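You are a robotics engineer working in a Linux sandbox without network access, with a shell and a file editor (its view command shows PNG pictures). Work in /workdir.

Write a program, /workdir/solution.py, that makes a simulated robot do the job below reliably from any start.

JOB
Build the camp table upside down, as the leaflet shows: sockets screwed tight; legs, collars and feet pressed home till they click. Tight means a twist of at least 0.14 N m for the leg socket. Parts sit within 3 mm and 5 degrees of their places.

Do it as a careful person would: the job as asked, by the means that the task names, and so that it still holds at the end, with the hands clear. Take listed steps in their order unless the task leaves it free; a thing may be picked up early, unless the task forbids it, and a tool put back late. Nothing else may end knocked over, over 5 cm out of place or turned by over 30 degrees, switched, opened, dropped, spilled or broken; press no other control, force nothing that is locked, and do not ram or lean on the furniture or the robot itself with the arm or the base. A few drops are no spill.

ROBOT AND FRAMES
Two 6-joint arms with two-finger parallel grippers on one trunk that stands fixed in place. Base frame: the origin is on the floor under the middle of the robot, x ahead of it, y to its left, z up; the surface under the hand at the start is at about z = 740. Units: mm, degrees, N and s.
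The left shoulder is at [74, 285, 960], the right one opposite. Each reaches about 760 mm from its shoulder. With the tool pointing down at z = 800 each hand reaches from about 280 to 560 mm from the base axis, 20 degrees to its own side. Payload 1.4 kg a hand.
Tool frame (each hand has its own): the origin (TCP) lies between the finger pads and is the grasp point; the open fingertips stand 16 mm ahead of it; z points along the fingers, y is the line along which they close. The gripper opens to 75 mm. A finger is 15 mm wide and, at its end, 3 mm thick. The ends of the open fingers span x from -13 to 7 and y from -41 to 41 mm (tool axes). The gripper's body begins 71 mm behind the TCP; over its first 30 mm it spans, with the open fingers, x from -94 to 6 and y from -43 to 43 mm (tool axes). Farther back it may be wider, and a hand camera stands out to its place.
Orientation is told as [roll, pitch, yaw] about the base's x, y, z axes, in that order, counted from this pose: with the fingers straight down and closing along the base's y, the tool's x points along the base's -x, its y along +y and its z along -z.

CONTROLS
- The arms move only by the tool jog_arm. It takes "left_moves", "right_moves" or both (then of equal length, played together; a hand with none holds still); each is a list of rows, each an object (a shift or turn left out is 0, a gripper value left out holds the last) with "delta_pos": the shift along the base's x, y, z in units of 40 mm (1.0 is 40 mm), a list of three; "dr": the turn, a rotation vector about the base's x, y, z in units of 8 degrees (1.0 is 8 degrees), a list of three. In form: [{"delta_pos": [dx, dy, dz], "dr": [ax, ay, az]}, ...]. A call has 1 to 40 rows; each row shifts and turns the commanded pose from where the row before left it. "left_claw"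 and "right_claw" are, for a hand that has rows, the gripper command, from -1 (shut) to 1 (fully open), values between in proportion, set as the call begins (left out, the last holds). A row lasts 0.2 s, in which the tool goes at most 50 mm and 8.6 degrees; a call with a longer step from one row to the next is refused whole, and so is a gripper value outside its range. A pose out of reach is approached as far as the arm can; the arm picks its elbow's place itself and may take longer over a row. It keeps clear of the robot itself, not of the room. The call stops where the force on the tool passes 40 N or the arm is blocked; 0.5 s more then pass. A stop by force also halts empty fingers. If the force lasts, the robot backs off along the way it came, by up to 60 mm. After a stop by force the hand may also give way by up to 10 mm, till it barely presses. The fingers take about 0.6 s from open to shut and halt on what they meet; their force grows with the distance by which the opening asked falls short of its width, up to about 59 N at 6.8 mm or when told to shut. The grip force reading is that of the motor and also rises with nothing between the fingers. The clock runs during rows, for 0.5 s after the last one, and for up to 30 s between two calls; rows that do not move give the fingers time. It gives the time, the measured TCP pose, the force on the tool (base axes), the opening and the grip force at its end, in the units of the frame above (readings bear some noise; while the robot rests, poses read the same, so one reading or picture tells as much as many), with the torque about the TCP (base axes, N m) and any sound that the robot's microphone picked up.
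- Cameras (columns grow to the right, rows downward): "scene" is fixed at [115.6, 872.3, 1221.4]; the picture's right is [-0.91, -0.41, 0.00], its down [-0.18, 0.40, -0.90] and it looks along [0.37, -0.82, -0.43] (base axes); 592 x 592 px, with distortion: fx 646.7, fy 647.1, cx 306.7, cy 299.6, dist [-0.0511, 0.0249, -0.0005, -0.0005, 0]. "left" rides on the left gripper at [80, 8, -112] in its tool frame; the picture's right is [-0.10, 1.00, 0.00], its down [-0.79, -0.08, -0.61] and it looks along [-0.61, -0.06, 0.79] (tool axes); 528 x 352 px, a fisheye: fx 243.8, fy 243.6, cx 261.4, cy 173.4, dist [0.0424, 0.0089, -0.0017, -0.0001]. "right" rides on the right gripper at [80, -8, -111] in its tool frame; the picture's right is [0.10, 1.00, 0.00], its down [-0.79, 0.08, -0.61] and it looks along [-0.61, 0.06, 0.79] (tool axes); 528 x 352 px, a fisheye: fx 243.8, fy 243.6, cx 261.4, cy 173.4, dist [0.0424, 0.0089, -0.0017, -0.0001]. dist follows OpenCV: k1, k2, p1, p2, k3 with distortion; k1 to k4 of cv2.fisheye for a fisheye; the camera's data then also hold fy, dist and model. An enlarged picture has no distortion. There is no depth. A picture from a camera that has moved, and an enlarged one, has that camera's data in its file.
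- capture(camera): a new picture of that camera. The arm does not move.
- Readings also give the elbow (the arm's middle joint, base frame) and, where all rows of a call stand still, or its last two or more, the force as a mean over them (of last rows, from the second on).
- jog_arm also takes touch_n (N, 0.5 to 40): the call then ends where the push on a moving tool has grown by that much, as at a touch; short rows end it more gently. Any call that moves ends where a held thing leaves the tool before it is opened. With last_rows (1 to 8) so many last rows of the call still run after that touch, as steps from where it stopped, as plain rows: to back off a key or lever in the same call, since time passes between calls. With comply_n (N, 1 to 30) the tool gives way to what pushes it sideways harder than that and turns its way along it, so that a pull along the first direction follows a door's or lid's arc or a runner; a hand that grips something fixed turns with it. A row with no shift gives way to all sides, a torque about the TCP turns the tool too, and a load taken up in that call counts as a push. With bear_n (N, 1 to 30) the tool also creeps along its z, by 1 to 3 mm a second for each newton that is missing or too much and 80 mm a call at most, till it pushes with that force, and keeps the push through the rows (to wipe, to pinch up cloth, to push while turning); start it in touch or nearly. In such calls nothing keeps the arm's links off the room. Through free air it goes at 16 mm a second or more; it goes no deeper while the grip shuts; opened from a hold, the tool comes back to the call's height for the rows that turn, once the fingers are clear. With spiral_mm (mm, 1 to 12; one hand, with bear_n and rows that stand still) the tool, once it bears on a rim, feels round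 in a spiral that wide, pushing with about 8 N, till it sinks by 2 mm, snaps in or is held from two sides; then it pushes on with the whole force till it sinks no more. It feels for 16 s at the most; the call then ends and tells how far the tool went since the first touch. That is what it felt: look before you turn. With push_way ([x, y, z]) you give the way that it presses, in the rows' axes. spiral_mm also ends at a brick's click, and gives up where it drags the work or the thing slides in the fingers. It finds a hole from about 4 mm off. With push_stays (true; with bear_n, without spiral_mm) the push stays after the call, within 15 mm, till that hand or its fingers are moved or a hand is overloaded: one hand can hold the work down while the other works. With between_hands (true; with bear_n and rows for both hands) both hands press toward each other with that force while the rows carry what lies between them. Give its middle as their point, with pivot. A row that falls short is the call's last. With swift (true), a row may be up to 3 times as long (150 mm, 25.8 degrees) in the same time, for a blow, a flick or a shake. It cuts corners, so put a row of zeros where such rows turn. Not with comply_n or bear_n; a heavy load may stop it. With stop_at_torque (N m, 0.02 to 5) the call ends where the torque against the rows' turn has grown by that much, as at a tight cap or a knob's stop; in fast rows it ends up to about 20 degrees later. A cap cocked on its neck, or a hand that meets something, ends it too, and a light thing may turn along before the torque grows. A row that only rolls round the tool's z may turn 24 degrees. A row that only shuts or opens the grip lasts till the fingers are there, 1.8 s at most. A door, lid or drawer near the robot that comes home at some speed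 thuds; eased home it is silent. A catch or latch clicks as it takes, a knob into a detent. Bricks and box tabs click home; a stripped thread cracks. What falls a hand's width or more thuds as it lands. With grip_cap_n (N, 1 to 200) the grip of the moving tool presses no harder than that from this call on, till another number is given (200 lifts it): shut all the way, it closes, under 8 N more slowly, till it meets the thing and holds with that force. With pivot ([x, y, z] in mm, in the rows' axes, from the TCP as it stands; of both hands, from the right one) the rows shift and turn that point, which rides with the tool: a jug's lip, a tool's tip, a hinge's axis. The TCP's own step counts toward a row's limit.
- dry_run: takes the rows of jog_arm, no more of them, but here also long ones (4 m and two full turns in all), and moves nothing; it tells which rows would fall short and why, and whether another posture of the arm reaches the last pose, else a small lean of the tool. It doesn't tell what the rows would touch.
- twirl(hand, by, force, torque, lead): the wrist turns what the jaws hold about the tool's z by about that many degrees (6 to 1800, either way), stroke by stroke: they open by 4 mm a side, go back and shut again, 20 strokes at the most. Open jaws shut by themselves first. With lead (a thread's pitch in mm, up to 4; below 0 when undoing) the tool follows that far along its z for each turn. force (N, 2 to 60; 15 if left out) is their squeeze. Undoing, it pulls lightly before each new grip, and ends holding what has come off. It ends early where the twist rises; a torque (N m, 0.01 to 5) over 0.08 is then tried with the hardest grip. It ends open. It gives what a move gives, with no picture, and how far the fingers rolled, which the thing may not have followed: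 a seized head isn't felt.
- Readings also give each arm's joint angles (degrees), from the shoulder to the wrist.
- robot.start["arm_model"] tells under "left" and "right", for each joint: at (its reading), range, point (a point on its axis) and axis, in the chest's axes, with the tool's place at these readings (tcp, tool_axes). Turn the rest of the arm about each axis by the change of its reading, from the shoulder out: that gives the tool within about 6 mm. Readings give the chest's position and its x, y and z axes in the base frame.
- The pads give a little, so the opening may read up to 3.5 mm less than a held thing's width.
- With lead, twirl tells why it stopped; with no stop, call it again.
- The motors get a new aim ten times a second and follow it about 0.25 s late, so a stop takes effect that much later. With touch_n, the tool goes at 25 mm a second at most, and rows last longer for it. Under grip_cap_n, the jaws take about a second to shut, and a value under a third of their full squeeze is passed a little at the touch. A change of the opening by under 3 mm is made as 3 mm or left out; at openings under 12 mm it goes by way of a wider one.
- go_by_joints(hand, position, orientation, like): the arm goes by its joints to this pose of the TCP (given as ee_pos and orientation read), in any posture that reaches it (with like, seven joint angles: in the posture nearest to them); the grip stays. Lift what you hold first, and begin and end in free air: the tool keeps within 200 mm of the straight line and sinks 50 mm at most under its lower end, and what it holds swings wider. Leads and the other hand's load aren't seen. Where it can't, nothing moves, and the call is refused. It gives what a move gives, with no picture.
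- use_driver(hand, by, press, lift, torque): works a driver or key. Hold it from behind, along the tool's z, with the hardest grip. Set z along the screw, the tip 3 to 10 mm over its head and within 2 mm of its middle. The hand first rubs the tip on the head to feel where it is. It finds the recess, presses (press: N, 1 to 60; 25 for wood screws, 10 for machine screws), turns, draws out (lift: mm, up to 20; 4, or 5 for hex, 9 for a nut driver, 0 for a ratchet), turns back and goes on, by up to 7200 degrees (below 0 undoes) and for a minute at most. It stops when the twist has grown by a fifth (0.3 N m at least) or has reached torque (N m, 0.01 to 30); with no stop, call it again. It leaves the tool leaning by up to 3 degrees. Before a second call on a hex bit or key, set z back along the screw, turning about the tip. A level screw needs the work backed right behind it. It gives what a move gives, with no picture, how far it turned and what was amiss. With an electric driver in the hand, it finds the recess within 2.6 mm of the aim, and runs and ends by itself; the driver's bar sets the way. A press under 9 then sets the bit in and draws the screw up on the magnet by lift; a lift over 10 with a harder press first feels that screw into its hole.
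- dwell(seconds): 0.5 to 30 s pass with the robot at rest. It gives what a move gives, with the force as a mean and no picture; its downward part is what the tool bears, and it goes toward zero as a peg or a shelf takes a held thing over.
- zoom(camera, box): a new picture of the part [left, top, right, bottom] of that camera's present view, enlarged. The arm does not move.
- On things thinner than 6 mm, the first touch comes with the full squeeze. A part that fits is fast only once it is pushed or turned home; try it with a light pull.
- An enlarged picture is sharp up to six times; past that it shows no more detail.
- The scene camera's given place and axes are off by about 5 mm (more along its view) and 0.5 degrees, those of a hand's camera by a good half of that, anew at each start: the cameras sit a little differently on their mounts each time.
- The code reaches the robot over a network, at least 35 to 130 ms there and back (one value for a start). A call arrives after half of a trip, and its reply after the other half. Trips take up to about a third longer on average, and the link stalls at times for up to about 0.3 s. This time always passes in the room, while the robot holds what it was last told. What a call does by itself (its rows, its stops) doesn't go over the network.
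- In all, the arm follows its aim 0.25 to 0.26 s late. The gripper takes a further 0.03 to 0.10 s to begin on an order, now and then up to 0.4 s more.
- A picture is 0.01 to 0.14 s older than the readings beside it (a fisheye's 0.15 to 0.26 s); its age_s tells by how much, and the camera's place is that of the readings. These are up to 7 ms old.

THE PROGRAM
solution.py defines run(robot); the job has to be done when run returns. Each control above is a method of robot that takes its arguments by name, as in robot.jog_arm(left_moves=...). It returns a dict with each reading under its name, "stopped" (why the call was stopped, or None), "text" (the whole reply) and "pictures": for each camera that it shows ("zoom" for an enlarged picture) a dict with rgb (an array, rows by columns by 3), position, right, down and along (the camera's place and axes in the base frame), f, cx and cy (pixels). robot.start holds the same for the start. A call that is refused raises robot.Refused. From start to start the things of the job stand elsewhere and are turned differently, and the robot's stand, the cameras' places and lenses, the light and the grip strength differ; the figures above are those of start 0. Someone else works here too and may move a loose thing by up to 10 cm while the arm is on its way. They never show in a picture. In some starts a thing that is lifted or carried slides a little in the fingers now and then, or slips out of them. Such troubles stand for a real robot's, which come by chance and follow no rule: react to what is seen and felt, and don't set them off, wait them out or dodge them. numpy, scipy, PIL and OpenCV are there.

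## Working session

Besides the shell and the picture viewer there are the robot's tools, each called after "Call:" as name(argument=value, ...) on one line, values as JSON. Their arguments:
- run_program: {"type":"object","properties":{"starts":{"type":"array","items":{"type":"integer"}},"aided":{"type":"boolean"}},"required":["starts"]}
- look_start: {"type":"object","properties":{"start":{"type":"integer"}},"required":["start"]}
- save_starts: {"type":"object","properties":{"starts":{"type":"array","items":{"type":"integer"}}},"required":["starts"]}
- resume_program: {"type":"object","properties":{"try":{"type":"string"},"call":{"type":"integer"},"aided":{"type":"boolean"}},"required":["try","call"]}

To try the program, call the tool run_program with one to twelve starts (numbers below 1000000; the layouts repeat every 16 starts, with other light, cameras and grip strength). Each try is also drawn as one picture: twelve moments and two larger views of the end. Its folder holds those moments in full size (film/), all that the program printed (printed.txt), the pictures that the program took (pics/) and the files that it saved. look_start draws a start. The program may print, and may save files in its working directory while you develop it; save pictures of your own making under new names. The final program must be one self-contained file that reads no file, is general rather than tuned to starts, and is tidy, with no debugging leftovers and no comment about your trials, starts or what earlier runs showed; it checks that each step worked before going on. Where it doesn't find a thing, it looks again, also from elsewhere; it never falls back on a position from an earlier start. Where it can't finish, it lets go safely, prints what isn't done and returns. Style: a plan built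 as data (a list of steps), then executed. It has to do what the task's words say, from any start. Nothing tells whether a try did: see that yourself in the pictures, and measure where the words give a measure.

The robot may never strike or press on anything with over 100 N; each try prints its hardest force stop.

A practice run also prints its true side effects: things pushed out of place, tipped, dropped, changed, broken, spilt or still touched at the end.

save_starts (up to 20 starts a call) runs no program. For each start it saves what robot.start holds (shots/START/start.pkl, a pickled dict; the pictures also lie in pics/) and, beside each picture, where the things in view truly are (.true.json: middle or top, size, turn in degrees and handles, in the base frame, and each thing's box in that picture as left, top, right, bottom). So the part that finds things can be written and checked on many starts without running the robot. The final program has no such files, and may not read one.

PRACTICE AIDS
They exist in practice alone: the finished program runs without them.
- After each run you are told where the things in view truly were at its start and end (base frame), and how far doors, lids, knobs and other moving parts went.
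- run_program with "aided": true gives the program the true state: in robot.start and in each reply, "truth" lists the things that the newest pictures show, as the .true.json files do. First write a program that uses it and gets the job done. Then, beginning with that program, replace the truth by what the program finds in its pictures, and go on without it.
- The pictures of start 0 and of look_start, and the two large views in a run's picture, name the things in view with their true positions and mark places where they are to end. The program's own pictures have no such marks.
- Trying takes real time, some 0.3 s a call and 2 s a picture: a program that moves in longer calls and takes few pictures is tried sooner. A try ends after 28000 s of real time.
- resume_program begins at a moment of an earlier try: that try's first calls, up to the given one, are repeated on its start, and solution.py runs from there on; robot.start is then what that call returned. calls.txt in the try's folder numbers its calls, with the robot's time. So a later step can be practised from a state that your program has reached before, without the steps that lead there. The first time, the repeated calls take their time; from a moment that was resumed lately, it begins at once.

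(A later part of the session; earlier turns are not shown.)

```bash
cd /workdir; cat > survey.py <<'E'
import pickle, json, numpy as np
from PIL import Image
ims=[]
for s in range(16):
    d=pickle.load(open(f'shots/{s}/start.pkl','rb'))
    ims.append(d['pictures']['scene']['rgb'])
    print(s, d['pictures']['scene']['position'], d['pictures']['scene']['along'], d['pictures']['scene']['f'], ims[-1].shape, d['left_ee_pos'], d['right_ee_pos'], d['chest position'], d['pictures']['left']['rgb'].shape, d['pictures']['left']['f'])
    th={}
    for c in ['scene','left','right']:
        for t in json.load(open(f'shots/{s}/pics/000_{c}.true.json'))['things']:
            th[(t['name'],tuple(t['centre']))]=t
    for k in sorted(th): t=th[k]; print('    ',t['name'],t['centre'],t['size'],t['yaw'],t['tilt'], {a:b for a,b in t.items() if a not in('name','centre','size','yaw','tilt','box','foot_top_z')})
for k in range(4):
    W=Image.new('RGB',(1184,1184))
    for i in range(4): W.paste(Image.fromarray(ims[k*4+i]),((i%2)*592,(i//2)*592))
    W.save(f'pics/survey{k}.png')
E
python3 survey.py
```

```text
0 [ 115.6  872.3 1221.4] [ 0.3654 -0.8229 -0.435 ] 646.7 (592, 592, 3) [273.1, 23.4, 966.0] [300.7, -254.8, 1030.1] [0.1, 0.0, 960.0] (352, 528, 3) 243.8
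     leg socket [369.0, -227.0, 765.0] [30.0, 30.0, 40.0] 128.0 96 {}
     leg socket [516.0, -404.0, 754.0] [30.0, 30.0, 40.0] 124.0 96 {}
     leg socket [628.0, -298.0, 754.0] [30.0, 30.0, 40.0] -20.0 96 {}
     lock collar [374.0, -164.0, 757.0] [22.0, 22.0, 12.0] 56.0 0 {}
     lock collar [440.0, -224.0, 757.0] [22.0, 22.0, 12.0] 167.0 0 {}
     lock collar [443.0, -318.0, 757.0] [22.0, 22.0, 12.0] 43.0 0 {}
     long brace [435.0, 377.0, 763.0] [284.0, 24.0, 10.0] 0.0 0 {}
     long brace [435.0, 435.0, 763.0] [284.0, 24.0, 10.0] 0.0 0 {}
     rubber foot [465.0, -162.0, 762.0] [23.0, 23.0, 23.0] -90.0 0 {}
     rubber foot [512.0, -288.0, 762.0] [23.0, 23.0, 23.0] -141.0 0 {}
     rubber foot [570.0, -423.0, 751.0] [23.0, 23.0, 23.0] -133.0 0 {}
     short brace [435.0, 261.0, 763.0] [194.0, 24.0, 10.0] 0.0 0 {}
     short brace [435.0, 319.0, 763.0] [194.0, 24.0, 10.0] 0.0 0 {}
     table leg [550.0, -276.0, 831.0] [16.0, 16.0, 160.0] -90.0 0 {}
     table leg [550.0, -219.0, 831.0] [16.0, 16.0, 160.0] -90.0 0 {}
     table leg [550.0, -162.0, 831.0] [16.0, 16.0, 160.0] -90.0 0 {}
1 [ 146.9  243.2 1868.4] [ 0.1388 -0.1606 -0.9772] 483.8 (592, 592, 3) [272.9, 16.3, 964.6] [315.5, -239.3, 965.1] [0.0, -0.0, 959.9] (352, 528, 3) 243.8
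     leg socket [246.0, -258.0, 753.0] [30.0, 30.0, 40.0] 123.0 97 {}
     leg socket [311.0, -354.0, 754.0] [30.0, 30.0, 40.0] 169.0 96 {}
     leg socket [451.0, -376.0, 754.0] [30.0, 30.0, 40.0] -65.0 96 {}
     lock collar [362.0, -114.0, 757.0] [22.0, 22.0, 12.0] -143.0 0 {}
     lock collar [390.0, -226.0, 757.0] [22.0, 22.0, 12.0] -90.0 0 {}
     lock collar [637.0, -226.0, 746.0] [22.0, 22.0, 12.0] 177.0 0 {}
     long brace [435.0, 427.0, 763.0] [284.0, 24.0, 10.0] 0.0 0 {}
     long brace [435.0, 485.0, 763.0] [284.0, 24.0, 10.0] 0.0 0 {}
     rubber foot [445.0, -246.0, 762.0] [23.0, 23.0, 23.0] 105.0 0 {}
     rubber foot [465.0, -112.0, 762.0] [23.0, 23.0, 23.0] -90.0 0 {}
     rubber foot [573.0, -367.0, 751.0] [23.0, 23.0, 23.0] 14.0 0 {}
     short brace [435.0, 311.0, 763.0] [194.0, 24.0, 10.0] 0.0 0 {}
     short brace [435.0, 369.0, 763.0] [194.0, 24.0, 10.0] 0.0 0 {}
     table leg [550.0, -226.0, 831.0] [16.0, 16.0, 160.0] -90.0 0 {}
     table leg [550.0, -169.0, 831.0] [16.0, 16.0, 160.0] -90.0 0 {}
     table leg [550.0, -112.0, 831.0] [16.0, 16.0, 160.0] -90.0 0 {}
2 [ 129.7  826.  1244.7] [ 0.446  -0.781  -0.4371] 669.3 (592, 592, 3) [271.8, 37.6, 992.1] [204.1, -520.3, 964.3] [-0.1, -0.0, 960.1] (352, 528, 3) 243.8
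     leg socket [364.0, -110.0, 760.0] [30.0, 30.0, 40.0] -161.0 74 {}
     leg socket [390.0, -278.0, 765.0] [30.0, 30.0, 40.0] -87.0 96 {}
     leg socket [419.0, -440.0, 754.0] [30.0, 30.0, 40.0] -66.0 96 {}
     lock collar [461.0, -212.0, 757.0] [22.0, 22.0, 12.0] -91.0 0 {}
     lock collar [557.0, -239.0, 757.0] [22.0, 22.0, 12.0] 25.0 0 {}
     lock collar [603.0, -373.0, 757.0] [22.0, 22.0, 12.0] -164.0 0 {}
     long brace [535.0, 327.0, 763.0] [284.0, 24.0, 10.0] 0.0 0 {}
     long brace [535.0, 385.0, 763.0] [284.0, 24.0, 10.0] 0.0 0 {}
     rubber foot [530.0, -316.0, 762.0] [23.0, 23.0, 23.0] 169.0 0 {}
     rubber foot [553.0, -193.0, 762.0] [23.0, 23.0, 23.0] 21.0 0 {}
     rubber foot [744.0, -292.0, 751.0] [23.0, 23.0, 23.0] 104.0 0 {}
     short brace [535.0, 211.0, 763.0] [194.0, 24.0, 10.0] 0.0 0 {}
     short brace [535.0, 269.0, 763.0] [194.0, 24.0, 10.0] 0.0 0 {}
     table leg [650.0, -326.0, 831.0] [16.0, 16.0, 160.0] -90.0 0 {}
     table leg [650.0, -269.0, 831.0] [16.0, 16.0, 160.0] -90.0 0 {}
     table leg [650.0, -212.0, 831.0] [16.0, 16.0, 160.0] -90.0 0 {}
3 [ 173.2  731.  1504.6] [ 0.3183 -0.6756 -0.665 ] 588.2 (592, 592, 3) [274.1, 11.4, 965.8] [340.3, -287.9, 965.2] [0.1, -0.1, 959.8] (352, 528, 3) 243.8
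     leg socket [299.0, -444.0, 754.0] [30.0, 30.0, 40.0] -172.0 96 {}
     leg socket [351.0, -336.0, 765.0] [30.0, 30.0, 40.0] -103.0 96 {}
     leg socket [554.0, -454.0, 754.0] [30.0, 30.0, 40.0] -88.0 95 {}
     lock collar [299.0, -128.0, 746.0] [22.0, 22.0, 12.0] 40.0 0 {}
     lock collar [440.0, -326.0, 757.0] [22.0, 22.0, 12.0] -90.0 0 {}
     lock collar [440.0, -212.0, 757.0] [22.0, 22.0, 12.0] -90.0 0 {}
     long brace [485.0, 327.0, 763.0] [284.0, 24.0, 10.0] 0.0 0 {}
     long brace [485.0, 385.0, 763.0] [284.0, 24.0, 10.0] 0.0 0 {}
     rubber foot [391.0, -387.0, 762.0] [23.0, 23.0, 23.0] 21.0 0 {}
     rubber foot [515.0, -212.0, 762.0] [23.0, 23.0, 23.0] -90.0 0 {}
     rubber foot [543.0, -338.0, 762.0] [23.0, 23.0, 23.0] -97.0 0 {}
     short brace [485.0, 211.0, 763.0] [194.0, 24.0, 10.0] 0.0 0 {}
     short brace [485.0, 269.0, 763.0] [194.0, 24.0, 10.0] 0.0 0 {}
     table leg [600.0, -326.0, 831.0] [16.0, 16.0, 160.0] -90.0 0 {}
     table leg [600.0, -269.0, 831.0] [16.0, 16.0, 160.0] -90.0 0 {}
     table leg [600.0, -212.0, 831.0] [16.0, 16.0, 160.0] -90.0 0 {}
4 [ -11.7  777.1 1411.5] [ 0.4679 -0.6774 -0.5676] 483.2 (592, 592, 3) [260.9, 64.7, 965.7] [327.6, -222.5, 997.1] [0.1, 0.0, 960.0] (352, 528, 3) 243.8
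     leg socket [354.0, -143.0, 754.0] [30.0, 30.0, 40.0] -86.0 95 {}
     leg socket [491.0, -355.0, 754.0] [30.0, 30.0, 40.0] 163.0 96 {}
     leg socket [696.0, -374.0, 754.0] [30.0, 30.0, 40.0] -107.0 96 {}
     lock collar [468.0, -89.0, 757.0] [22.0, 22.0, 12.0] -134.0 0 {}
     lock collar [526.0, -228.0, 757.0] [22.0, 22.0, 12.0] 9.0 0 {}
     lock collar [539.0, -190.0, 757.0] [22.0, 22.0, 12.0] -96.0 0 {}
     long brace [535.0, 427.0, 763.0] [284.0, 24.0, 10.0] 0.0 0 {}
     long brace [535.0, 485.0, 763.0] [284.0, 24.0, 10.0] 0.0 0 {}
     rubber foot [419.0, -293.0, 762.0] [23.0, 23.0, 23.0] -172.0 0 {}
     rubber foot [565.0, -226.0, 762.0] [23.0, 23.0, 23.0] -90.0 0 {}
     rubber foot [565.0, -112.0, 762.0] [23.0, 23.0, 23.0] -90.0 0 {}
     short brace [535.0, 311.0, 763.0] [194.0, 24.0, 10.0] 0.0 0 {}
     short brace [535.0, 369.0, 763.0] [194.0, 24.0, 10.0] 0.0 0 {}
     table leg [650.0, -226.0, 831.0] [16.0, 16.0, 160.0] -90.0 0 {}
     table leg [650.0, -169.0, 831.0] [16.0, 16.0, 160.0] -90.0 0 {}
     table leg [650.0, -112.0, 831.0] [16.0, 16.0, 160.0] -90.0 0 {}
5 [ 232.8  907.5 1534.6] [ 0.1149 -0.6829 -0.7214] 569.0 (592, 592, 3) [293.5, 159.5, 994.6] [314.1, -113.2, 986.8] [0.0, -0.1, 960.0] (352, 528, 3) 243.8
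     leg socket [282.0, 217.0, 765.0] [30.0, 30.0, 40.0] 103.0 96 {}
     leg socket [476.0, -275.0, 754.0] [30.0, 30.0, 40.0] -92.0 96 {}
     leg socket [631.0, -115.0, 754.0] [30.0, 30.0, 40.0] 8.0 95 {}
     lock collar [290.0, 145.0, 757.0] [22.0, 22.0, 12.0] -35.0 0 {}
     lock collar [390.0, -12.0, 757.0] [22.0, 22.0, 12.0] -90.0 0 {}
     lock collar [513.0, -123.0, 757.0] [22.0, 22.0, 12.0] 151.0 0 {}
     long brace [435.0, 527.0, 763.0] [284.0, 24.0, 10.0] 0.0 0 {}
     long brace [435.0, 585.0, 763.0] [284.0, 24.0, 10.0] 0.0 0 {}
     rubber foot [381.0, -206.0, 762.0] [23.0, 23.0, 23.0] -41.0 0 {}
     rubber foot [411.0, -141.0, 762.0] [23.0, 23.0, 23.0] 29.0 0 {}
     rubber foot [484.0, -15.0, 762.0] [23.0, 23.0, 23.0] 33.0 0 {}
     short brace [435.0, 411.0, 763.0] [194.0, 24.0, 10.0] 0.0 0 {}
     short brace [435.0, 469.0, 763.0] [194.0, 24.0, 10.0] 0.0 0 {}
     table leg [550.0, -126.0, 831.0] [16.0, 16.0, 160.0] -90.0 0 {}
     table leg [550.0, -69.0, 831.0] [16.0, 16.0, 160.0] -90.0 0 {}
     table leg [550.0, -12.0, 831.0] [16.0, 16.0, 160.0] -90.0 0 {}
6 [ -30.1  310.8 2150.5] [ 0.3315 -0.1737 -0.9273] 750.6 (592, 592, 3) [268.4, 55.0, 965.2] [319.0, -232.8, 1007.9] [0.0, -0.1, 960.2] (352, 528, 3) 243.8
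     leg socket [301.0, -132.0, 754.0] [30.0, 30.0, 40.0] 113.0 96 {}
     leg socket [482.0, -231.0, 765.0] [30.0, 30.0, 40.0] 0.0 96 {}
     leg socket [540.0, -240.0, 765.0] [30.0, 30.0, 40.0] -3.0 96 {}
     lock collar [309.0, -235.0, 746.0] [22.0, 22.0, 12.0] 7.0 0 {}
     lock collar [440.0, -276.0, 757.0] [22.0, 22.0, 12.0] -90.0 0 {}
     lock collar [440.0, -148.0, 757.0] [22.0, 22.0, 12.0] -150.0 0 {}
     long brace [485.0, 377.0, 763.0] [284.0, 24.0, 10.0] 0.0 0 {}
     long brace [485.0, 435.0, 763.0] [284.0, 24.0, 10.0] 0.0 0 {}
     rubber foot [307.0, 5.0, 751.0] [23.0, 23.0, 23.0] -64.0 0 {}
     rubber foot [486.0, -138.0, 762.0] [23.0, 23.0, 23.0] 106.0 0 {}
     rubber foot [513.0, -330.0, 762.0] [23.0, 23.0, 23.0] 145.0 0 {}
     short brace [485.0, 261.0, 763.0] [194.0, 24.0, 10.0] 0.0 0 {}
     short brace [485.0, 319.0, 763.0] [194.0, 24.0, 10.0] 0.0 0 {}
     table leg [600.0, -276.0, 831.0] [16.0, 16.0, 160.0] -90.0 0 {}
     table leg [600.0, -219.0, 831.0] [16.0, 16.0, 160.0] -90.0 0 {}
     table leg [600.0, -162.0, 831.0] [16.0, 16.0, 160.0] -90.0 0 {}
7 [ 229.4  802.3 1291. ] [ 0.2482 -0.8435 -0.4763] 556.5 (592, 592, 3) [267.6, 44.2, 991.5] [195.4, -522.3, 965.7] [-0.1, 0.2, 960.0] (352, 528, 3) 243.8
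     leg socket [341.0, -123.0, 760.0] [30.0, 30.0, 40.0] -165.0 0 {}
     leg socket [356.0, -310.0, 754.0] [30.0, 30.0, 40.0] 74.0 96 {}
     leg socket [565.0, -507.0, 754.0] [30.0, 30.0, 40.0] 122.0 96 {}
     lock collar [378.0, -238.0, 757.0] [22.0, 22.0, 12.0] -111.0 0 {}
     lock collar [486.0, -398.0, 757.0] [22.0, 22.0, 12.0] -3.0 0 {}
     lock collar [492.0, -247.0, 757.0] [22.0, 22.0, 12.0] 143.0 0 {}
     long brace [535.0, 277.0, 763.0] [284.0, 24.0, 10.0] 0.0 0 {}
     long brace [535.0, 335.0, 763.0] [284.0, 24.0, 10.0] 0.0 0 {}
     rubber foot [542.0, -251.0, 762.0] [23.0, 23.0, 23.0] -130.0 0 {}
     rubber foot [565.0, -376.0, 762.0] [23.0, 23.0, 23.0] -90.0 0 {}
     rubber foot [617.0, -314.0, 762.0] [23.0, 23.0, 23.0] 3.0 0 {}
     short brace [535.0, 161.0, 763.0] [194.0, 24.0, 10.0] 0.0 0 {}
     short brace [535.0, 219.0, 763.0] [194.0, 24.0, 10.0] 0.0 0 {}
     table leg [650.0, -376.0, 831.0] [16.0, 16.0, 160.0] -90.0 0 {}
     table leg [650.0, -319.0, 831.0] [16.0, 16.0, 160.0] -90.0 0 {}
     table leg [650.0, -262.0, 831.0] [16.0, 16.0, 160.0] -90.0 0 {}
8 [ -88.7  993.2 1695. ] [ 0.3657 -0.696  -0.6179] 713.9 (592, 592, 3) [268.0, 43.0, 965.2] [288.8, -265.4, 965.2] [0.1, 0.0, 960.1] (352, 528, 3) 243.8
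     leg socket [286.0, -136.0, 753.0] [30.0, 30.0, 40.0] -149.0 99 {}
     leg socket [394.0, -226.0, 765.0] [30.0, 30.0, 40.0] -158.0 96 {}
     leg socket [512.0, -427.0, 754.0] [30.0, 30.0, 40.0] -163.0 96 {}
     lock collar [449.0, -148.0, 757.0] [22.0, 22.0, 12.0] 145.0 0 {}
     lock collar [450.0, -392.0, 746.0] [22.0, 22.0, 12.0] 10.0 0 {}
     lock collar [508.0, -294.0, 757.0] [22.0, 22.0, 12.0] 55.0 0 {}
     long brace [485.0, 377.0, 763.0] [284.0, 24.0, 10.0] 0.0 0 {}
     long brace [485.0, 435.0, 763.0] [284.0, 24.0, 10.0] 0.0 0 {}
     rubber foot [515.0, -162.0, 762.0] [23.0, 23.0, 23.0] -90.0 0 {}
     rubber foot [552.0, -276.0, 762.0] [23.0, 23.0, 23.0] 32.0 0 {}
     rubber foot [661.0, -243.0, 751.0] [23.0, 23.0, 23.0] -117.0 0 {}
     short brace [485.0, 261.0, 763.0] [194.0, 24.0, 10.0] 0.0 0 {}
     short brace [485.0, 319.0, 763.0] [194.0, 24.0, 10.0] 0.0 0 {}
     table leg [600.0, -276.0, 831.0] [16.0, 16.0, 160.0] -90.0 0 {}
     table leg [600.0, -219.0, 831.0] [16.0, 16.0, 160.0] -90.0 0 {}
     table leg [600.0, -162.0, 831.0] [16.0, 16.0, 160.0] -90.0 0 {}
9 [ -46.8 1167.4 1602. ] [ 0.3399 -0.7342 -0.5877] 764.3 (592, 592, 3) [268.2, 59.1, 965.5] [345.2, -194.3, 965.1] [-0.0, -0.1, 959.8] (352, 528, 3) 243.8
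     leg socket [201.0, -325.0, 754.0] [30.0, 30.0, 40.0] -130.0 95 {}
     leg socket [236.0, -94.0, 765.0] [30.0, 30.0, 40.0] 44.0 96 {}
     leg socket [351.0, -356.0, 754.0] [30.0, 30.0, 40.0] 123.0 96 {}
     lock collar [317.0, -98.0, 757.0] [22.0, 22.0, 12.0] -118.0 0 {}
     lock collar [340.0, -226.0, 757.0] [22.0, 22.0, 12.0] -90.0 0 {}
     lock collar [461.0, -291.0, 757.0] [22.0, 22.0, 12.0] -146.0 0 {}
     long brace [385.0, 427.0, 763.0] [284.0, 24.0, 10.0] 0.0 0 {}
     long brace [385.0, 485.0, 763.0] [284.0, 24.0, 10.0] 0.0 0 {}
     rubber foot [380.0, -88.0, 762.0] [23.0, 23.0, 23.0] -29.0 0 {}
     rubber foot [453.0, -241.0, 762.0] [23.0, 23.0, 23.0] 176.0 0 {}
     rubber foot [555.0, -293.0, 751.0] [23.0, 23.0, 23.0] -60.0 0 {}
     short brace [385.0, 311.0, 763.0] [194.0, 24.0, 10.0] 0.0 0 {}
     short brace [385.0, 369.0, 763.0] [194.0, 24.0, 10.0] 0.0 0 {}
     table leg [500.0, -226.0, 831.0] [16.0, 16.0, 160.0] -90.0 0 {}
     table leg [500.0, -169.0, 831.0] [16.0, 16.0, 160.0] -90.0 0 {}
     table leg [500.0, -112.0, 831.0] [16.0, 16.0, 160.0] -90.0 0 {}
10 [ 158.2   58.5 1875.1] [ 0.2967  0.0062 -0.9549] 524.7 (592, 592, 3) [271.2, 37.7, 966.0] [323.7, -310.3, 1013.6] [0.0, -0.0, 960.1] (352, 528, 3) 243.8
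     leg socket [346.0, -293.0, 765.0] [30.0, 30.0, 40.0] 178.0 96 {}
     leg socket [347.0, -347.0, 765.0] [30.0, 30.0, 40.0] -178.0 96 {}
     leg socket [431.0, -419.0, 754.0] [30.0, 30.0, 40.0] 156.0 96 {}
     lock collar [426.0, -139.0, 757.0] [22.0, 22.0, 12.0] -164.0 0 {}
     lock collar [440.0, -276.0, 757.0] [22.0, 22.0, 12.0] -90.0 0 {}
     lock collar [571.0, -417.0, 746.0] [22.0, 22.0, 12.0] -12.0 0 {}
     long brace [485.0, 377.0, 763.0] [284.0, 24.0, 10.0] 0.0 0 {}
     long brace [485.0, 435.0, 763.0] [284.0, 24.0, 10.0] 0.0 0 {}
     rubber foot [420.0, -233.0, 762.0] [23.0, 23.0, 23.0] -5.0 0 {}
     rubber foot [515.0, -276.0, 762.0] [23.0, 23.0, 23.0] -90.0 0 {}
     rubber foot [542.0, -144.0, 762.0] [23.0, 23.0, 23.0] -115.0 0 {}
     short brace [485.0, 261.0, 763.0] [194.0, 24.0, 10.0] 0.0 0 {}
     short brace [485.0, 319.0, 763.0] [194.0, 24.0, 10.0] 0.0 0 {}
     table leg [600.0, -276.0, 831.0] [16.0, 16.0, 160.0] -90.0 0 {}
     table leg [600.0, -219.0, 831.0] [16.0, 16.0, 160.0] -90.0 0 {}
     table leg [600.0, -162.0, 831.0] [16.0, 16.0, 160.0] -90.0 0 {}
11 [ 168.7   96.8 1885.9] [ 0.2002 -0.1106 -0.9735] 498.1 (592, 592, 3) [269.1, 43.2, 966.0] [333.6, -261.8, 966.4] [0.1, -0.0, 960.0] (352, 528, 3) 243.8
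     leg socket [237.0, -100.0, 760.0] [30.0, 30.0, 40.0] 167.0 0 {}
     leg socket [298.0, -294.0, 765.0] [30.0, 30.0, 40.0] -44.0 96 {}
     leg socket [615.0, -301.0, 754.0] [30.0, 30.0, 40.0] -50.0 96 {}
     lock collar [371.0, -220.0, 757.0] [22.0, 22.0, 12.0] -92.0 0 {}
     lock collar [390.0, -326.0, 757.0] [22.0, 22.0, 12.0] -90.0 0 {}
     lock collar [588.0, -489.0, 746.0] [22.0, 22.0, 12.0] 20.0 0 {}
     long brace [435.0, 327.0, 763.0] [284.0, 24.0, 10.0] 0.0 0 {}
     long brace [435.0, 385.0, 763.0] [284.0, 24.0, 10.0] 0.0 0 {}
     rubber foot [465.0, -326.0, 762.0] [23.0, 23.0, 23.0] -90.0 0 {}
     rubber foot [481.0, -204.0, 762.0] [23.0, 23.0, 23.0] -90.0 0 {}
     rubber foot [608.0, -398.0, 751.0] [23.0, 23.0, 23.0] -3.0 0 {}
     short brace [435.0, 211.0, 763.0] [194.0, 24.0, 10.0] 0.0 0 {}
     short brace [435.0, 269.0, 763.0] [194.0, 24.0, 10.0] 0.0 0 {}
     table leg [550.0, -326.0, 831.0] [16.0, 16.0, 160.0] -90.0 0 {}
     table leg [550.0, -269.0, 831.0] [16.0, 16.0, 160.0] -90.0 0 {}
     table leg [550.0, -212.0, 831.0] [16.0, 16.0, 160.0] -90.0 0 {}
12 [ 139.4  860.6 1723.7] [ 0.3161 -0.6706 -0.6712] 743.0 (592, 592, 3) [274.0, -18.4, 966.1] [271.9, -287.2, 1017.4] [-0.1, 0.1, 959.9] (352, 528, 3) 243.8
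     leg socket [513.0, -325.0, 765.0] [30.0, 30.0, 40.0] -158.0 96 {}
     leg socket [585.0, -493.0, 754.0] [30.0, 30.0, 40.0] -167.0 96 {}
     leg socket [721.0, -338.0, 754.0] [30.0, 30.0, 40.0] 21.0 96 {}
     lock collar [390.0, -202.0, 757.0] [22.0, 22.0, 12.0] -46.0 0 {}
     lock collar [476.0, -241.0, 757.0] [22.0, 22.0, 12.0] 168.0 0 {}
     lock collar [521.0, -371.0, 757.0] [22.0, 22.0, 12.0] 156.0 0 {}
     long brace [535.0, 277.0, 763.0] [284.0, 24.0, 10.0] 0.0 0 {}
     long brace [535.0, 335.0, 763.0] [284.0, 24.0, 10.0] 0.0 0 {}
     rubber foot [359.0, -105.0, 751.0] [23.0, 23.0, 23.0] -65.0 0 {}
     rubber foot [564.0, -250.0, 762.0] [23.0, 23.0, 23.0] 127.0 0 {}
     rubber foot [565.0, -376.0, 762.0] [23.0, 23.0, 23.0] -90.0 0 {}
     short brace [535.0, 161.0, 763.0] [194.0, 24.0, 10.0] 0.0 0 {}
     short brace [535.0, 219.0, 763.0] [194.0, 24.0, 10.0] 0.0 0 {}
     table leg [650.0, -376.0, 831.0] [16.0, 16.0, 160.0] -90.0 0 {}
     table leg [650.0, -319.0, 831.0] [16.0, 16.0, 160.0] -90.0 0 {}
     table leg [650.0, -262.0, 831.0] [16.0, 16.0, 160.0] -90.0 0 {}
13 [ -85.9  288.4 2139.2] [ 0.3137 -0.2106 -0.9259] 743.6 (592, 592, 3) [273.7, -10.9, 966.3] [286.8, -400.1, 1017.0] [-0.1, -0.0, 959.9] (352, 528, 3) 243.8
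     leg socket [238.0, -444.0, 754.0] [30.0, 30.0, 40.0] -111.0 96 {}
     leg socket [339.0, -437.0, 759.0] [30.0, 30.0, 40.0] -45.0 77 {}
     leg socket [462.0, -431.0, 761.0] [30.0, 30.0, 40.0] -86.0 121 {}
     lock collar [328.0, -209.0, 757.0] [22.0, 22.0, 12.0] 15.0 0 {}
     lock collar [340.0, -326.0, 757.0] [22.0, 22.0, 12.0] -90.0 0 {}
     lock collar [615.0, -370.0, 746.0] [22.0, 22.0, 12.0] -60.0 0 {}
     long brace [385.0, 327.0, 763.0] [284.0, 24.0, 10.0] 0.0 0 {}
     long brace [385.0, 385.0, 763.0] [284.0, 24.0, 10.0] 0.0 0 {}
     rubber foot [269.0, -375.0, 762.0] [23.0, 23.0, 23.0] -147.0 0 {}
     rubber foot [381.0, -336.0, 762.0] [23.0, 23.0, 23.0] 31.0 0 {}
     rubber foot [460.0, -196.0, 762.0] [23.0, 23.0, 23.0] 59.0 0 {}
     short brace [385.0, 211.0, 763.0] [194.0, 24.0, 10.0] 0.0 0 {}
     short brace [385.0, 269.0, 763.0] [194.0, 24.0, 10.0] 0.0 0 {}
     table leg [500.0, -326.0, 831.0] [16.0, 16.0, 160.0] -90.0 0 {}
     table leg [500.0, -269.0, 831.0] [16.0, 16.0, 160.0] -90.0 0 {}
     table leg [500.0, -212.0, 831.0] [16.0, 16.0, 160.0] -90.0 0 {}
14 [ -47.7  368.1 2160.4] [ 0.2646 -0.2171 -0.9396] 755.8 (592, 592, 3) [273.5, 19.7, 965.6] [303.2, -253.1, 987.6] [-0.0, 0.1, 960.2] (352, 528, 3) 243.8
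     leg socket [203.0, -374.0, 754.0] [30.0, 30.0, 40.0] 159.0 95 {}
     leg socket [305.0, -396.0, 754.0] [30.0, 30.0, 40.0] -99.0 96 {}
     leg socket [447.0, -181.0, 765.0] [30.0, 30.0, 40.0] 46.0 96 {}
     lock collar [218.0, 9.0, 751.0] [22.0, 22.0, 12.0] -59.0 43 {}
     lock collar [318.0, -152.0, 757.0] [22.0, 22.0, 12.0] 95.0 0 {}
     lock collar [454.0, -283.0, 757.0] [22.0, 22.0, 12.0] 49.0 0 {}
     long brace [385.0, 377.0, 763.0] [284.0, 24.0, 10.0] 0.0 0 {}
     long brace [385.0, 435.0, 763.0] [284.0, 24.0, 10.0] 0.0 0 {}
     rubber foot [349.0, -211.0, 762.0] [23.0, 23.0, 23.0] -178.0 0 {}
     rubber foot [373.0, -148.0, 762.0] [23.0, 23.0, 23.0] 90.0 0 {}
     rubber foot [444.0, -330.0, 762.0] [23.0, 23.0, 23.0] 98.0 0 {}
     short brace [385.0, 261.0, 763.0] [194.0, 24.0, 10.0] 0.0 0 {}
     short brace [385.0, 319.0, 763.0] [194.0, 24.0, 10.0] 0.0 0 {}
     table leg [500.0, -276.0, 831.0] [16.0, 16.0, 160.0] -90.0 0 {}
     table leg [500.0, -219.0, 831.0] [16.0, 16.0, 160.0] -90.0 0 {}
     table leg [500.0, -162.0, 831.0] [16.0, 16.0, 160.0] -90.0 0 {}
15 [ 221.6  928.  1219.5] [ 0.2337 -0.8754 -0.4232] 685.1 (592, 592, 3) [271.7, -7.5, 966.5] [310.5, -244.1, 965.2] [-0.0, 0.0, 960.0] (352, 528, 3) 243.8
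     leg socket [294.0, -239.0, 765.0] [30.0, 30.0, 40.0] -29.0 96 {}
     leg socket [302.0, -171.0, 765.0] [30.0, 30.0, 40.0] 109.0 96 {}
     leg socket [512.0, -441.0, 754.0] [30.0, 30.0, 40.0] -89.0 96 {}
     lock collar [278.0, -401.0, 746.0] [22.0, 22.0, 12.0] 144.0 0 {}
     lock collar [390.0, -162.0, 757.0] [22.0, 22.0, 12.0] -90.0 0 {}
     lock collar [484.0, -288.0, 757.0] [22.0, 22.0, 12.0] 38.0 0 {}
     long brace [435.0, 377.0, 763.0] [284.0, 24.0, 10.0] 0.0 0 {}
     long brace [435.0, 435.0, 763.0] [284.0, 24.0, 10.0] 0.0 0 {}
     rubber foot [379.0, -341.0, 762.0] [23.0, 23.0, 23.0] 78.0 0 {}
     rubber foot [434.0, -266.0, 762.0] [23.0, 23.0, 23.0] -131.0 0 {}
     rubber foot [483.0, -154.0, 762.0] [23.0, 23.0, 23.0] -60.0 0 {}
     short brace [435.0, 261.0, 763.0] [194.0, 24.0, 10.0] 0.0 0 {}
     short brace [435.0, 319.0, 763.0] [194.0, 24.0, 10.0] 0.0 0 {}
     table leg [550.0, -276.0, 831.0] [16.0, 16.0, 160.0] -90.0 0 {}
     table leg [550.0, -219.0, 831.0] [16.0, 16.0, 160.0] -90.0 0 {}
     table leg [550.0, -162.0, 831.0] [16.0, 16.0, 160.0] -90.0 0 {}
```

View /workdir/pics/survey0.png

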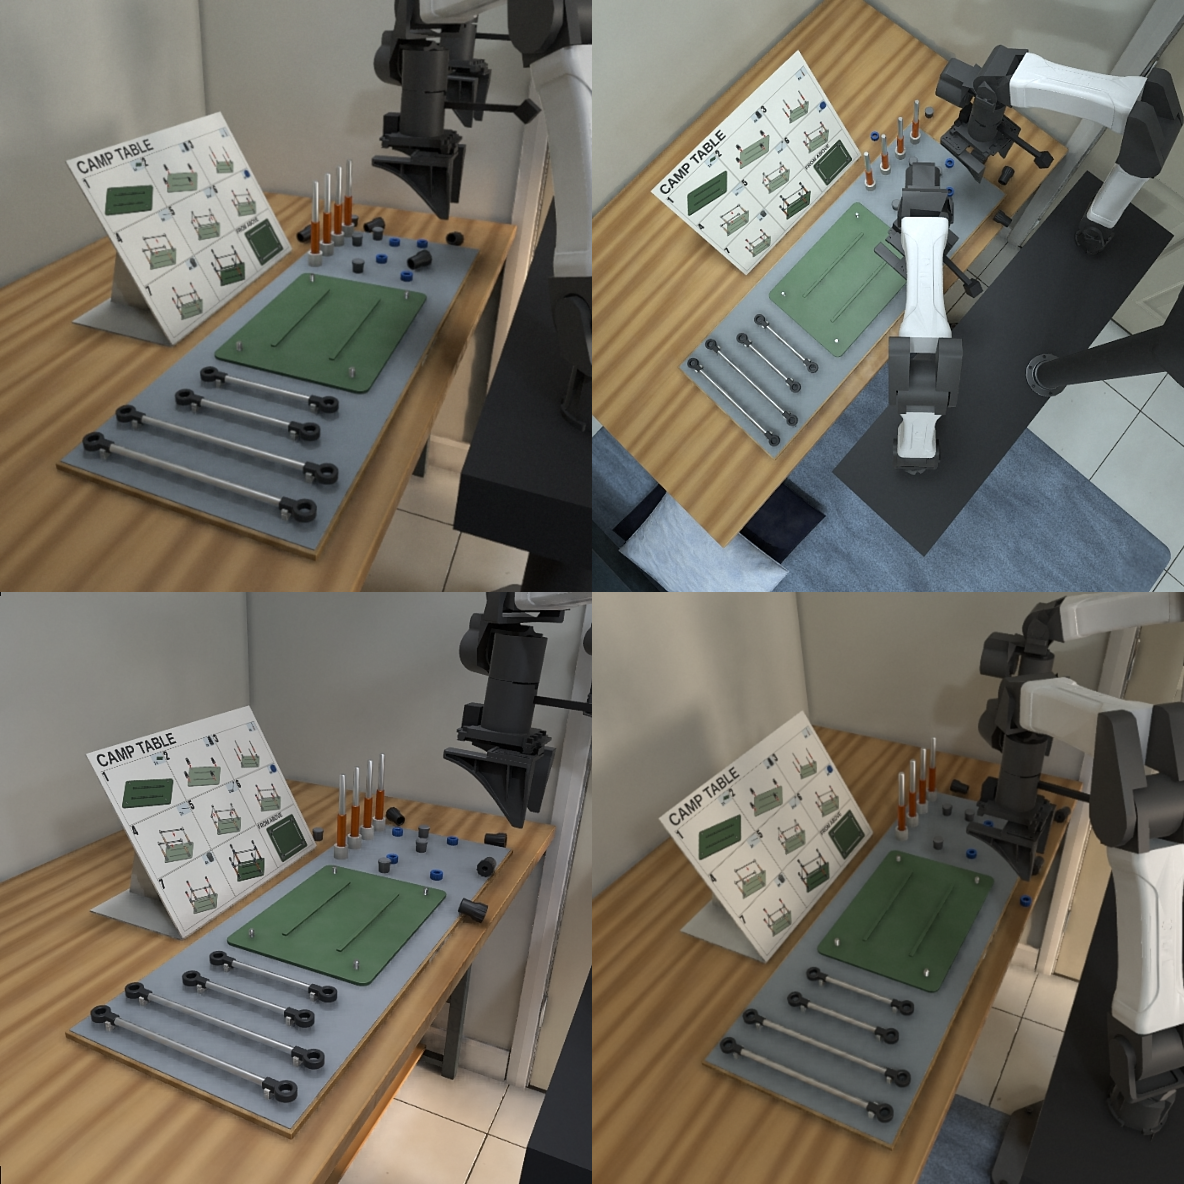

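```bash
cd /workdir; cat > solution.py <<'E'
def run(robot):
    for box in ([60,100,300,340],[60,120,180,240],[130,105,250,225],[90,200,210,320],[170,150,290,270],[140,240,260,360],[290,150,440,300],[290,210,390,310],[200,280,430,400],[80,350,340,530],[270,440,350,530],[210,320,270,370]):
        r=robot.zoom(camera='scene',box=box)
        p=r['pictures']['zoom']
        print({k:(v if k!='rgb' else v.shape) for k,v in p.items()})
    print(r['text'])
    print(robot.start.get('truth'))
    print(dir(robot))
E
```

```text
(no output)
```

Call:
run_program(starts=[0], aided=true)

```text
start 0: the program ran to its end; ended at 1 s after 12 calls; force stops 0; side effects: none; picture: runs/003_start0/film.png
truly, at the start (base frame, mm): long brace middle [435.0, 435.0, 763.0], turned 0.0 degrees; short brace middle [435.0, 319.0, 763.0], turned 0.0 degrees; long brace middle [435.0, 377.0, 763.0], turned 0.0 degrees; short brace middle [435.0, 261.0, 763.0], turned 0.0 degrees; leg socket middle [369.0, -227.0, 765.0], turned 128.0 degrees; table leg middle [550.0, -162.0, 831.0], turned -90.0 degrees; lock collar middle [374.0, -164.0, 757.0], turned 56.0 degrees; rubber foot middle [465.0, -162.0, 762.0], turned -90.0 degrees; leg socket middle [516.0, -404.0, 754.0], turned 124.0 degrees; table leg middle [550.0, -219.0, 831.0], turned -90.0 degrees; lock collar middle [440.0, -224.0, 757.0], turned 167.0 degrees; rubber foot middle [570.0, -423.0, 751.0], turned -133.0 degrees; leg socket middle [628.0, -298.0, 754.0], turned -20.0 degrees; table leg middle [550.0, -276.0, 831.0], turned -90.0 degrees; lock collar middle [443.0, -318.0, 757.0], turned 43.0 degrees; rubber foot middle [512.0, -288.0, 762.0], turned -141.0 degrees
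truly, at the end (base frame, mm): long brace middle [435.0, 435.0, 763.0], turned 0.0 degrees; short brace middle [435.0, 319.0, 763.0], turned 0.0 degrees; long brace middle [435.0, 377.0, 763.0], turned 0.0 degrees; short brace middle [435.0, 261.0, 763.0], turned 0.0 degrees; leg socket middle [369.0, -227.0, 765.0], turned 128.0 degrees; table leg middle [550.0, -162.0, 831.0], turned -90.0 degrees; lock collar middle [374.0, -164.0, 757.0], turned 56.0 degrees; rubber foot middle [465.0, -162.0, 762.0], turned -90.0 degrees; leg socket middle [516.0, -404.0, 754.0], turned 124.0 degrees; table leg middle [550.0, -219.0, 831.0], turned -90.0 degrees; lock collar middle [440.0, -224.0, 757.0], turned 167.0 degrees; rubber foot middle [570.0, -423.0, 751.0], turned -133.0 degrees; leg socket middle [628.0, -298.0, 754.0], turned -20.0 degrees; table leg middle [550.0, -276.0, 831.0], turned -90.0 degrees; lock collar middle [443.0, -318.0, 757.0], turned 43.0 degrees; rubber foot middle [512.0, -288.0, 762.0], turned -141.0 degrees
, 10.0], 'yaw': 0.0, 'tilt': 0, 'foot_top_z': [758.0, 768.0]}, {'name': 'long brace', 'centre': [435.0, 377.0, 763.0], 'size': [284.0, 24.0, 10.0], 'yaw': 0.0, 'tilt': 0, 'foot_top_z': [758.0, 768.0]}, {'name': 'short brace', 'centre': [435.0, 261.0, 763.0], 'size': [194.0, 24.0, 10.0], 'yaw': 0.0, 'tilt': 0, 'foot_top_z': [758.0, 768.0]}, {'name': 'leg socket', 'centre': [369.0, -227.0, 765.0], 'size': [30.0, 30.0, 40.0], 'yaw': 128.0, 'tilt': 96, 'foot_top_z': [744.0, 785.0]}, {'name': 'table leg', 'centre': [550.0, -162.0, 831.0], 'size': [16.0, 16.0, 160.0], 'yaw': -90.0, 'tilt': 0, 'foot_top_z': [751.0, 911.0]}, {'name': 'lock collar', 'centre': [374.0, -164.0, 757.0], 'size': [22.0, 22.0, 12.0], 'yaw': 56.0, 'tilt': 0, 'foot_top_z':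 [751.0, 763.0]}, {'name': 'rubber foot', 'centre': [465.0, -162.0, 762.0], 'size': [23.0, 23.0, 23.0], 'yaw': -90.0, 'tilt': 0, 'foot_top_z': [751.0, 774.0]}, {'name': 'leg socket', 'centre': [516.0, -404.0, 754.0], 'size': [30.0, 30.0, 40.0], 'yaw': 124.0, 'tilt': 96, 'foot_top_z': [733.0, 774.0]}, {'name': 'table leg', 'centre': [550.0, -219.0, 831.0], 'size': [16.0, 16.0, 160.0], 'yaw': -90.0, 'tilt': 0, 'foot_top_z': [751.0, 911.0]}, {'name': 'lock collar', 'centre': [440.0, -224.0, 757.0], 'size': [22.0, 22.0, 12.0], 'yaw': 167.0, 'tilt': 0, 'foot_top_z': [751.0, 763.0]}, {'name': 'rubber foot', 'centre': [570.0, -423.0, 751.0], 'size': [23.0, 23.0, 23.0], 'yaw': -133.0, 'tilt': 0, 'foot_top_z': [740.0, 763.0]}, {'name': 'leg socket', 'centre': [628.0, -298.0, 754.0], 'size': [30.0, 30.0, 40.0], 'yaw': -20.0, 'tilt': 96, 'foot_top_z': [733.0, 774.0]}, {'name': 'table leg', 'centre': [550.0, -276.0, 831.0], 'size': [16.0, 16.0, 160.0], 'yaw': -90.0, 'tilt': 0, 'foot_top_z': [751.0, 911.0]}, {'name': 'lock collar', 'centre': [443.0, -318.0, 757.0], 'size': [22.0, 22.0, 12.0], 'yaw': 43.0, 'tilt': 0, 'foot_top_z': [751.0, 763.0]}, {'name': 'rubber foot', 'centre': [512.0, -288.0, 762.0], 'size': [23.0, 23.0, 23.0], 'yaw': -141.0, 'tilt': 0, 'foot_top_z': [751.0, 774.0]}]
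['Refused', '__class__', '__delattr__', '__dict__', '__dir__', '__doc__', '__eq__', '__firstlineno__', '__format__', '__ge__', '__getattr__', '__getattribute__', '__getstate__', '__gt__', '__hash__', '__init__', '__init_subclass__', '__le__', '__lt__', '__module__', '__ne__', '__new__', '__reduce__', '__reduce_ex__', '__repr__', '__setattr__', '__sizeof__', '__static_attributes__', '__str__', '__subclasshook__', '__weakref__', '_answer', '_n', 'start']
```

```bash
cd /workdir; ls runs/003_start0 runs/003_start0/pics; head -c 1500 runs/003_start0/printed.txt; cat runs/003_start0/calls.txt
```

```text
runs/003_start0:
calls.txt
film
film.png
pics
printed.txt
solution.py

runs/003_start0/pics:
000_left.json
000_left.png
000_right.json
000_right.png
000_scene.json
000_scene.png
001_zoom.json
001_zoom.png
002_zoom.json
002_zoom.png
003_zoom.json
003_zoom.png
004_zoom.json
004_zoom.png
005_zoom.json
005_zoom.png
006_zoom.json
006_zoom.png
007_zoom.json
007_zoom.png
008_zoom.json
008_zoom.png
009_zoom.json
009_zoom.png
010_zoom.json
010_zoom.png
011_zoom.json
011_zoom.png
012_zoom.json
012_zoom.png
{'position': array([ 115.6,  872.3, 1221.4]), 'right': array([-0.914 , -0.4058,  0.    ]), 'down': array([-0.1765,  0.3976, -0.9004]), 'along': array([ 0.3654, -0.8229, -0.435 ]), 'f': 1578.7, 'cx': 608.2, 'cy': 492.1, 'age_s': 0.079, 'rgb': (592, 592, 3)}
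{'position': array([ 115.6,  872.3, 1221.4]), 'right': array([-0.914 , -0.4058,  0.    ]), 'down': array([-0.1765,  0.3976, -0.9004]), 'along': array([ 0.3654, -0.8229, -0.435 ]), 'f': 3137.4, 'cx': 1208.0, 'cy': 880.3, 'age_s': 0.099, 'rgb': (592, 592, 3)}
{'position': array([ 115.6,  872.3, 1221.4]), 'right': array([-0.914 , -0.4058,  0.    ]), 'down': array([-0.1765,  0.3976, -0.9004]), 'along': array([ 0.3654, -0.8229, -0.435 ]), 'f': 3159.6, 'cx': 869.3, 'cy': 956.6, 'age_s': 0.077, 'rgb': (592, 592, 3)}
{'position': array([ 115.6,  872.3, 1221.4]), 'right': array([-0.914 , -0.4058,  0.    ]), 'down': array([-0.1765,  0.3976, -0.9004]), 'along': array([ 0.3654, -0.8229, -0.435 ]), 'f': 3159.6, 'cx': 1064.9, 'cy': 490.4, 'age_s': 0.087, 'rgb': (592, 592, 3)}
{'position': array([ 115.6,  872.3, 1221.4]), 'right': array([-0.914 , -0.4058,  0.    ]), 'down': array([-0.1765,  0.3976, -0.9004]), 'along': array([ 0.3654, -0.8229, -0.435 ]), 'f': 3175.2, 'cx': 673.8, 'cy': 737.2, 'age_s': 0.098, 'rgb': (592, 592, 3)}
{'position': array([ 115.6,  872.3, 1221.4]), 'right': array([-0.914 , -0.4058,  0.    ]), 'down': array([-0.1765,  0.3976, -0.9004]), 'along': array([ 0.3654, -0.8229, -0.435 ]), 'f': 3175.2, 'cx': 821.1, 'cy': 21 0.1 s zoom
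2 0.2 s zoom
3 0.3 s zoom
4 0.4 s zoom
5 0.6 s zoom
6 0.7 s zoom
7 0.8 s zoom
8 0.9 s zoom
9 1.0 s zoom
10 1.1 s zoom
11 1.2 s zoom
12 1.4 s zoom
```

View /workdir/runs/003_start0/film.png

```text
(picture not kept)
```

```bash
cd /workdir; cat > tile.py <<'E'
import sys
from PIL import Image, ImageDraw
def tile(out, files, cols=2, scale=1.0, label=True):
    ims=[Image.open(f).convert('RGB') for f in files]
    ims=[i.resize((int(i.width*scale),int(i.height*scale)),Image.LANCZOS) if scale!=1 else i for i in ims]
    w=max(i.width for i in ims);h=max(i.height for i in ims)
    rows=(len(ims)+cols-1)//cols
    W=Image.new('RGB',(w*cols,h*rows))
    d=ImageDraw.Draw(W)
    for k,i in enumerate(ims):
        W.paste(i,((k%cols)*w,(k//cols)*h))
        if label: d.text(((k%cols)*w+3,(k//cols)*h+3),files[k].split('/')[-1],fill=(255,255,0))
    W.save(out)
if __name__=='__main__':
    tile(sys.argv[1],sys.argv[4:],int(sys.argv[2]),float(sys.argv[3]))
E
python3 tile.py pics/t.png 2 1 runs/003_start0/pics/00{2,3,4,5}_zoom.png;python3 tile.py pics/t2.png 2 1 runs/003_start0/pics/0{07,08,11,12}_zoom.png
```

```text
(no output)
```

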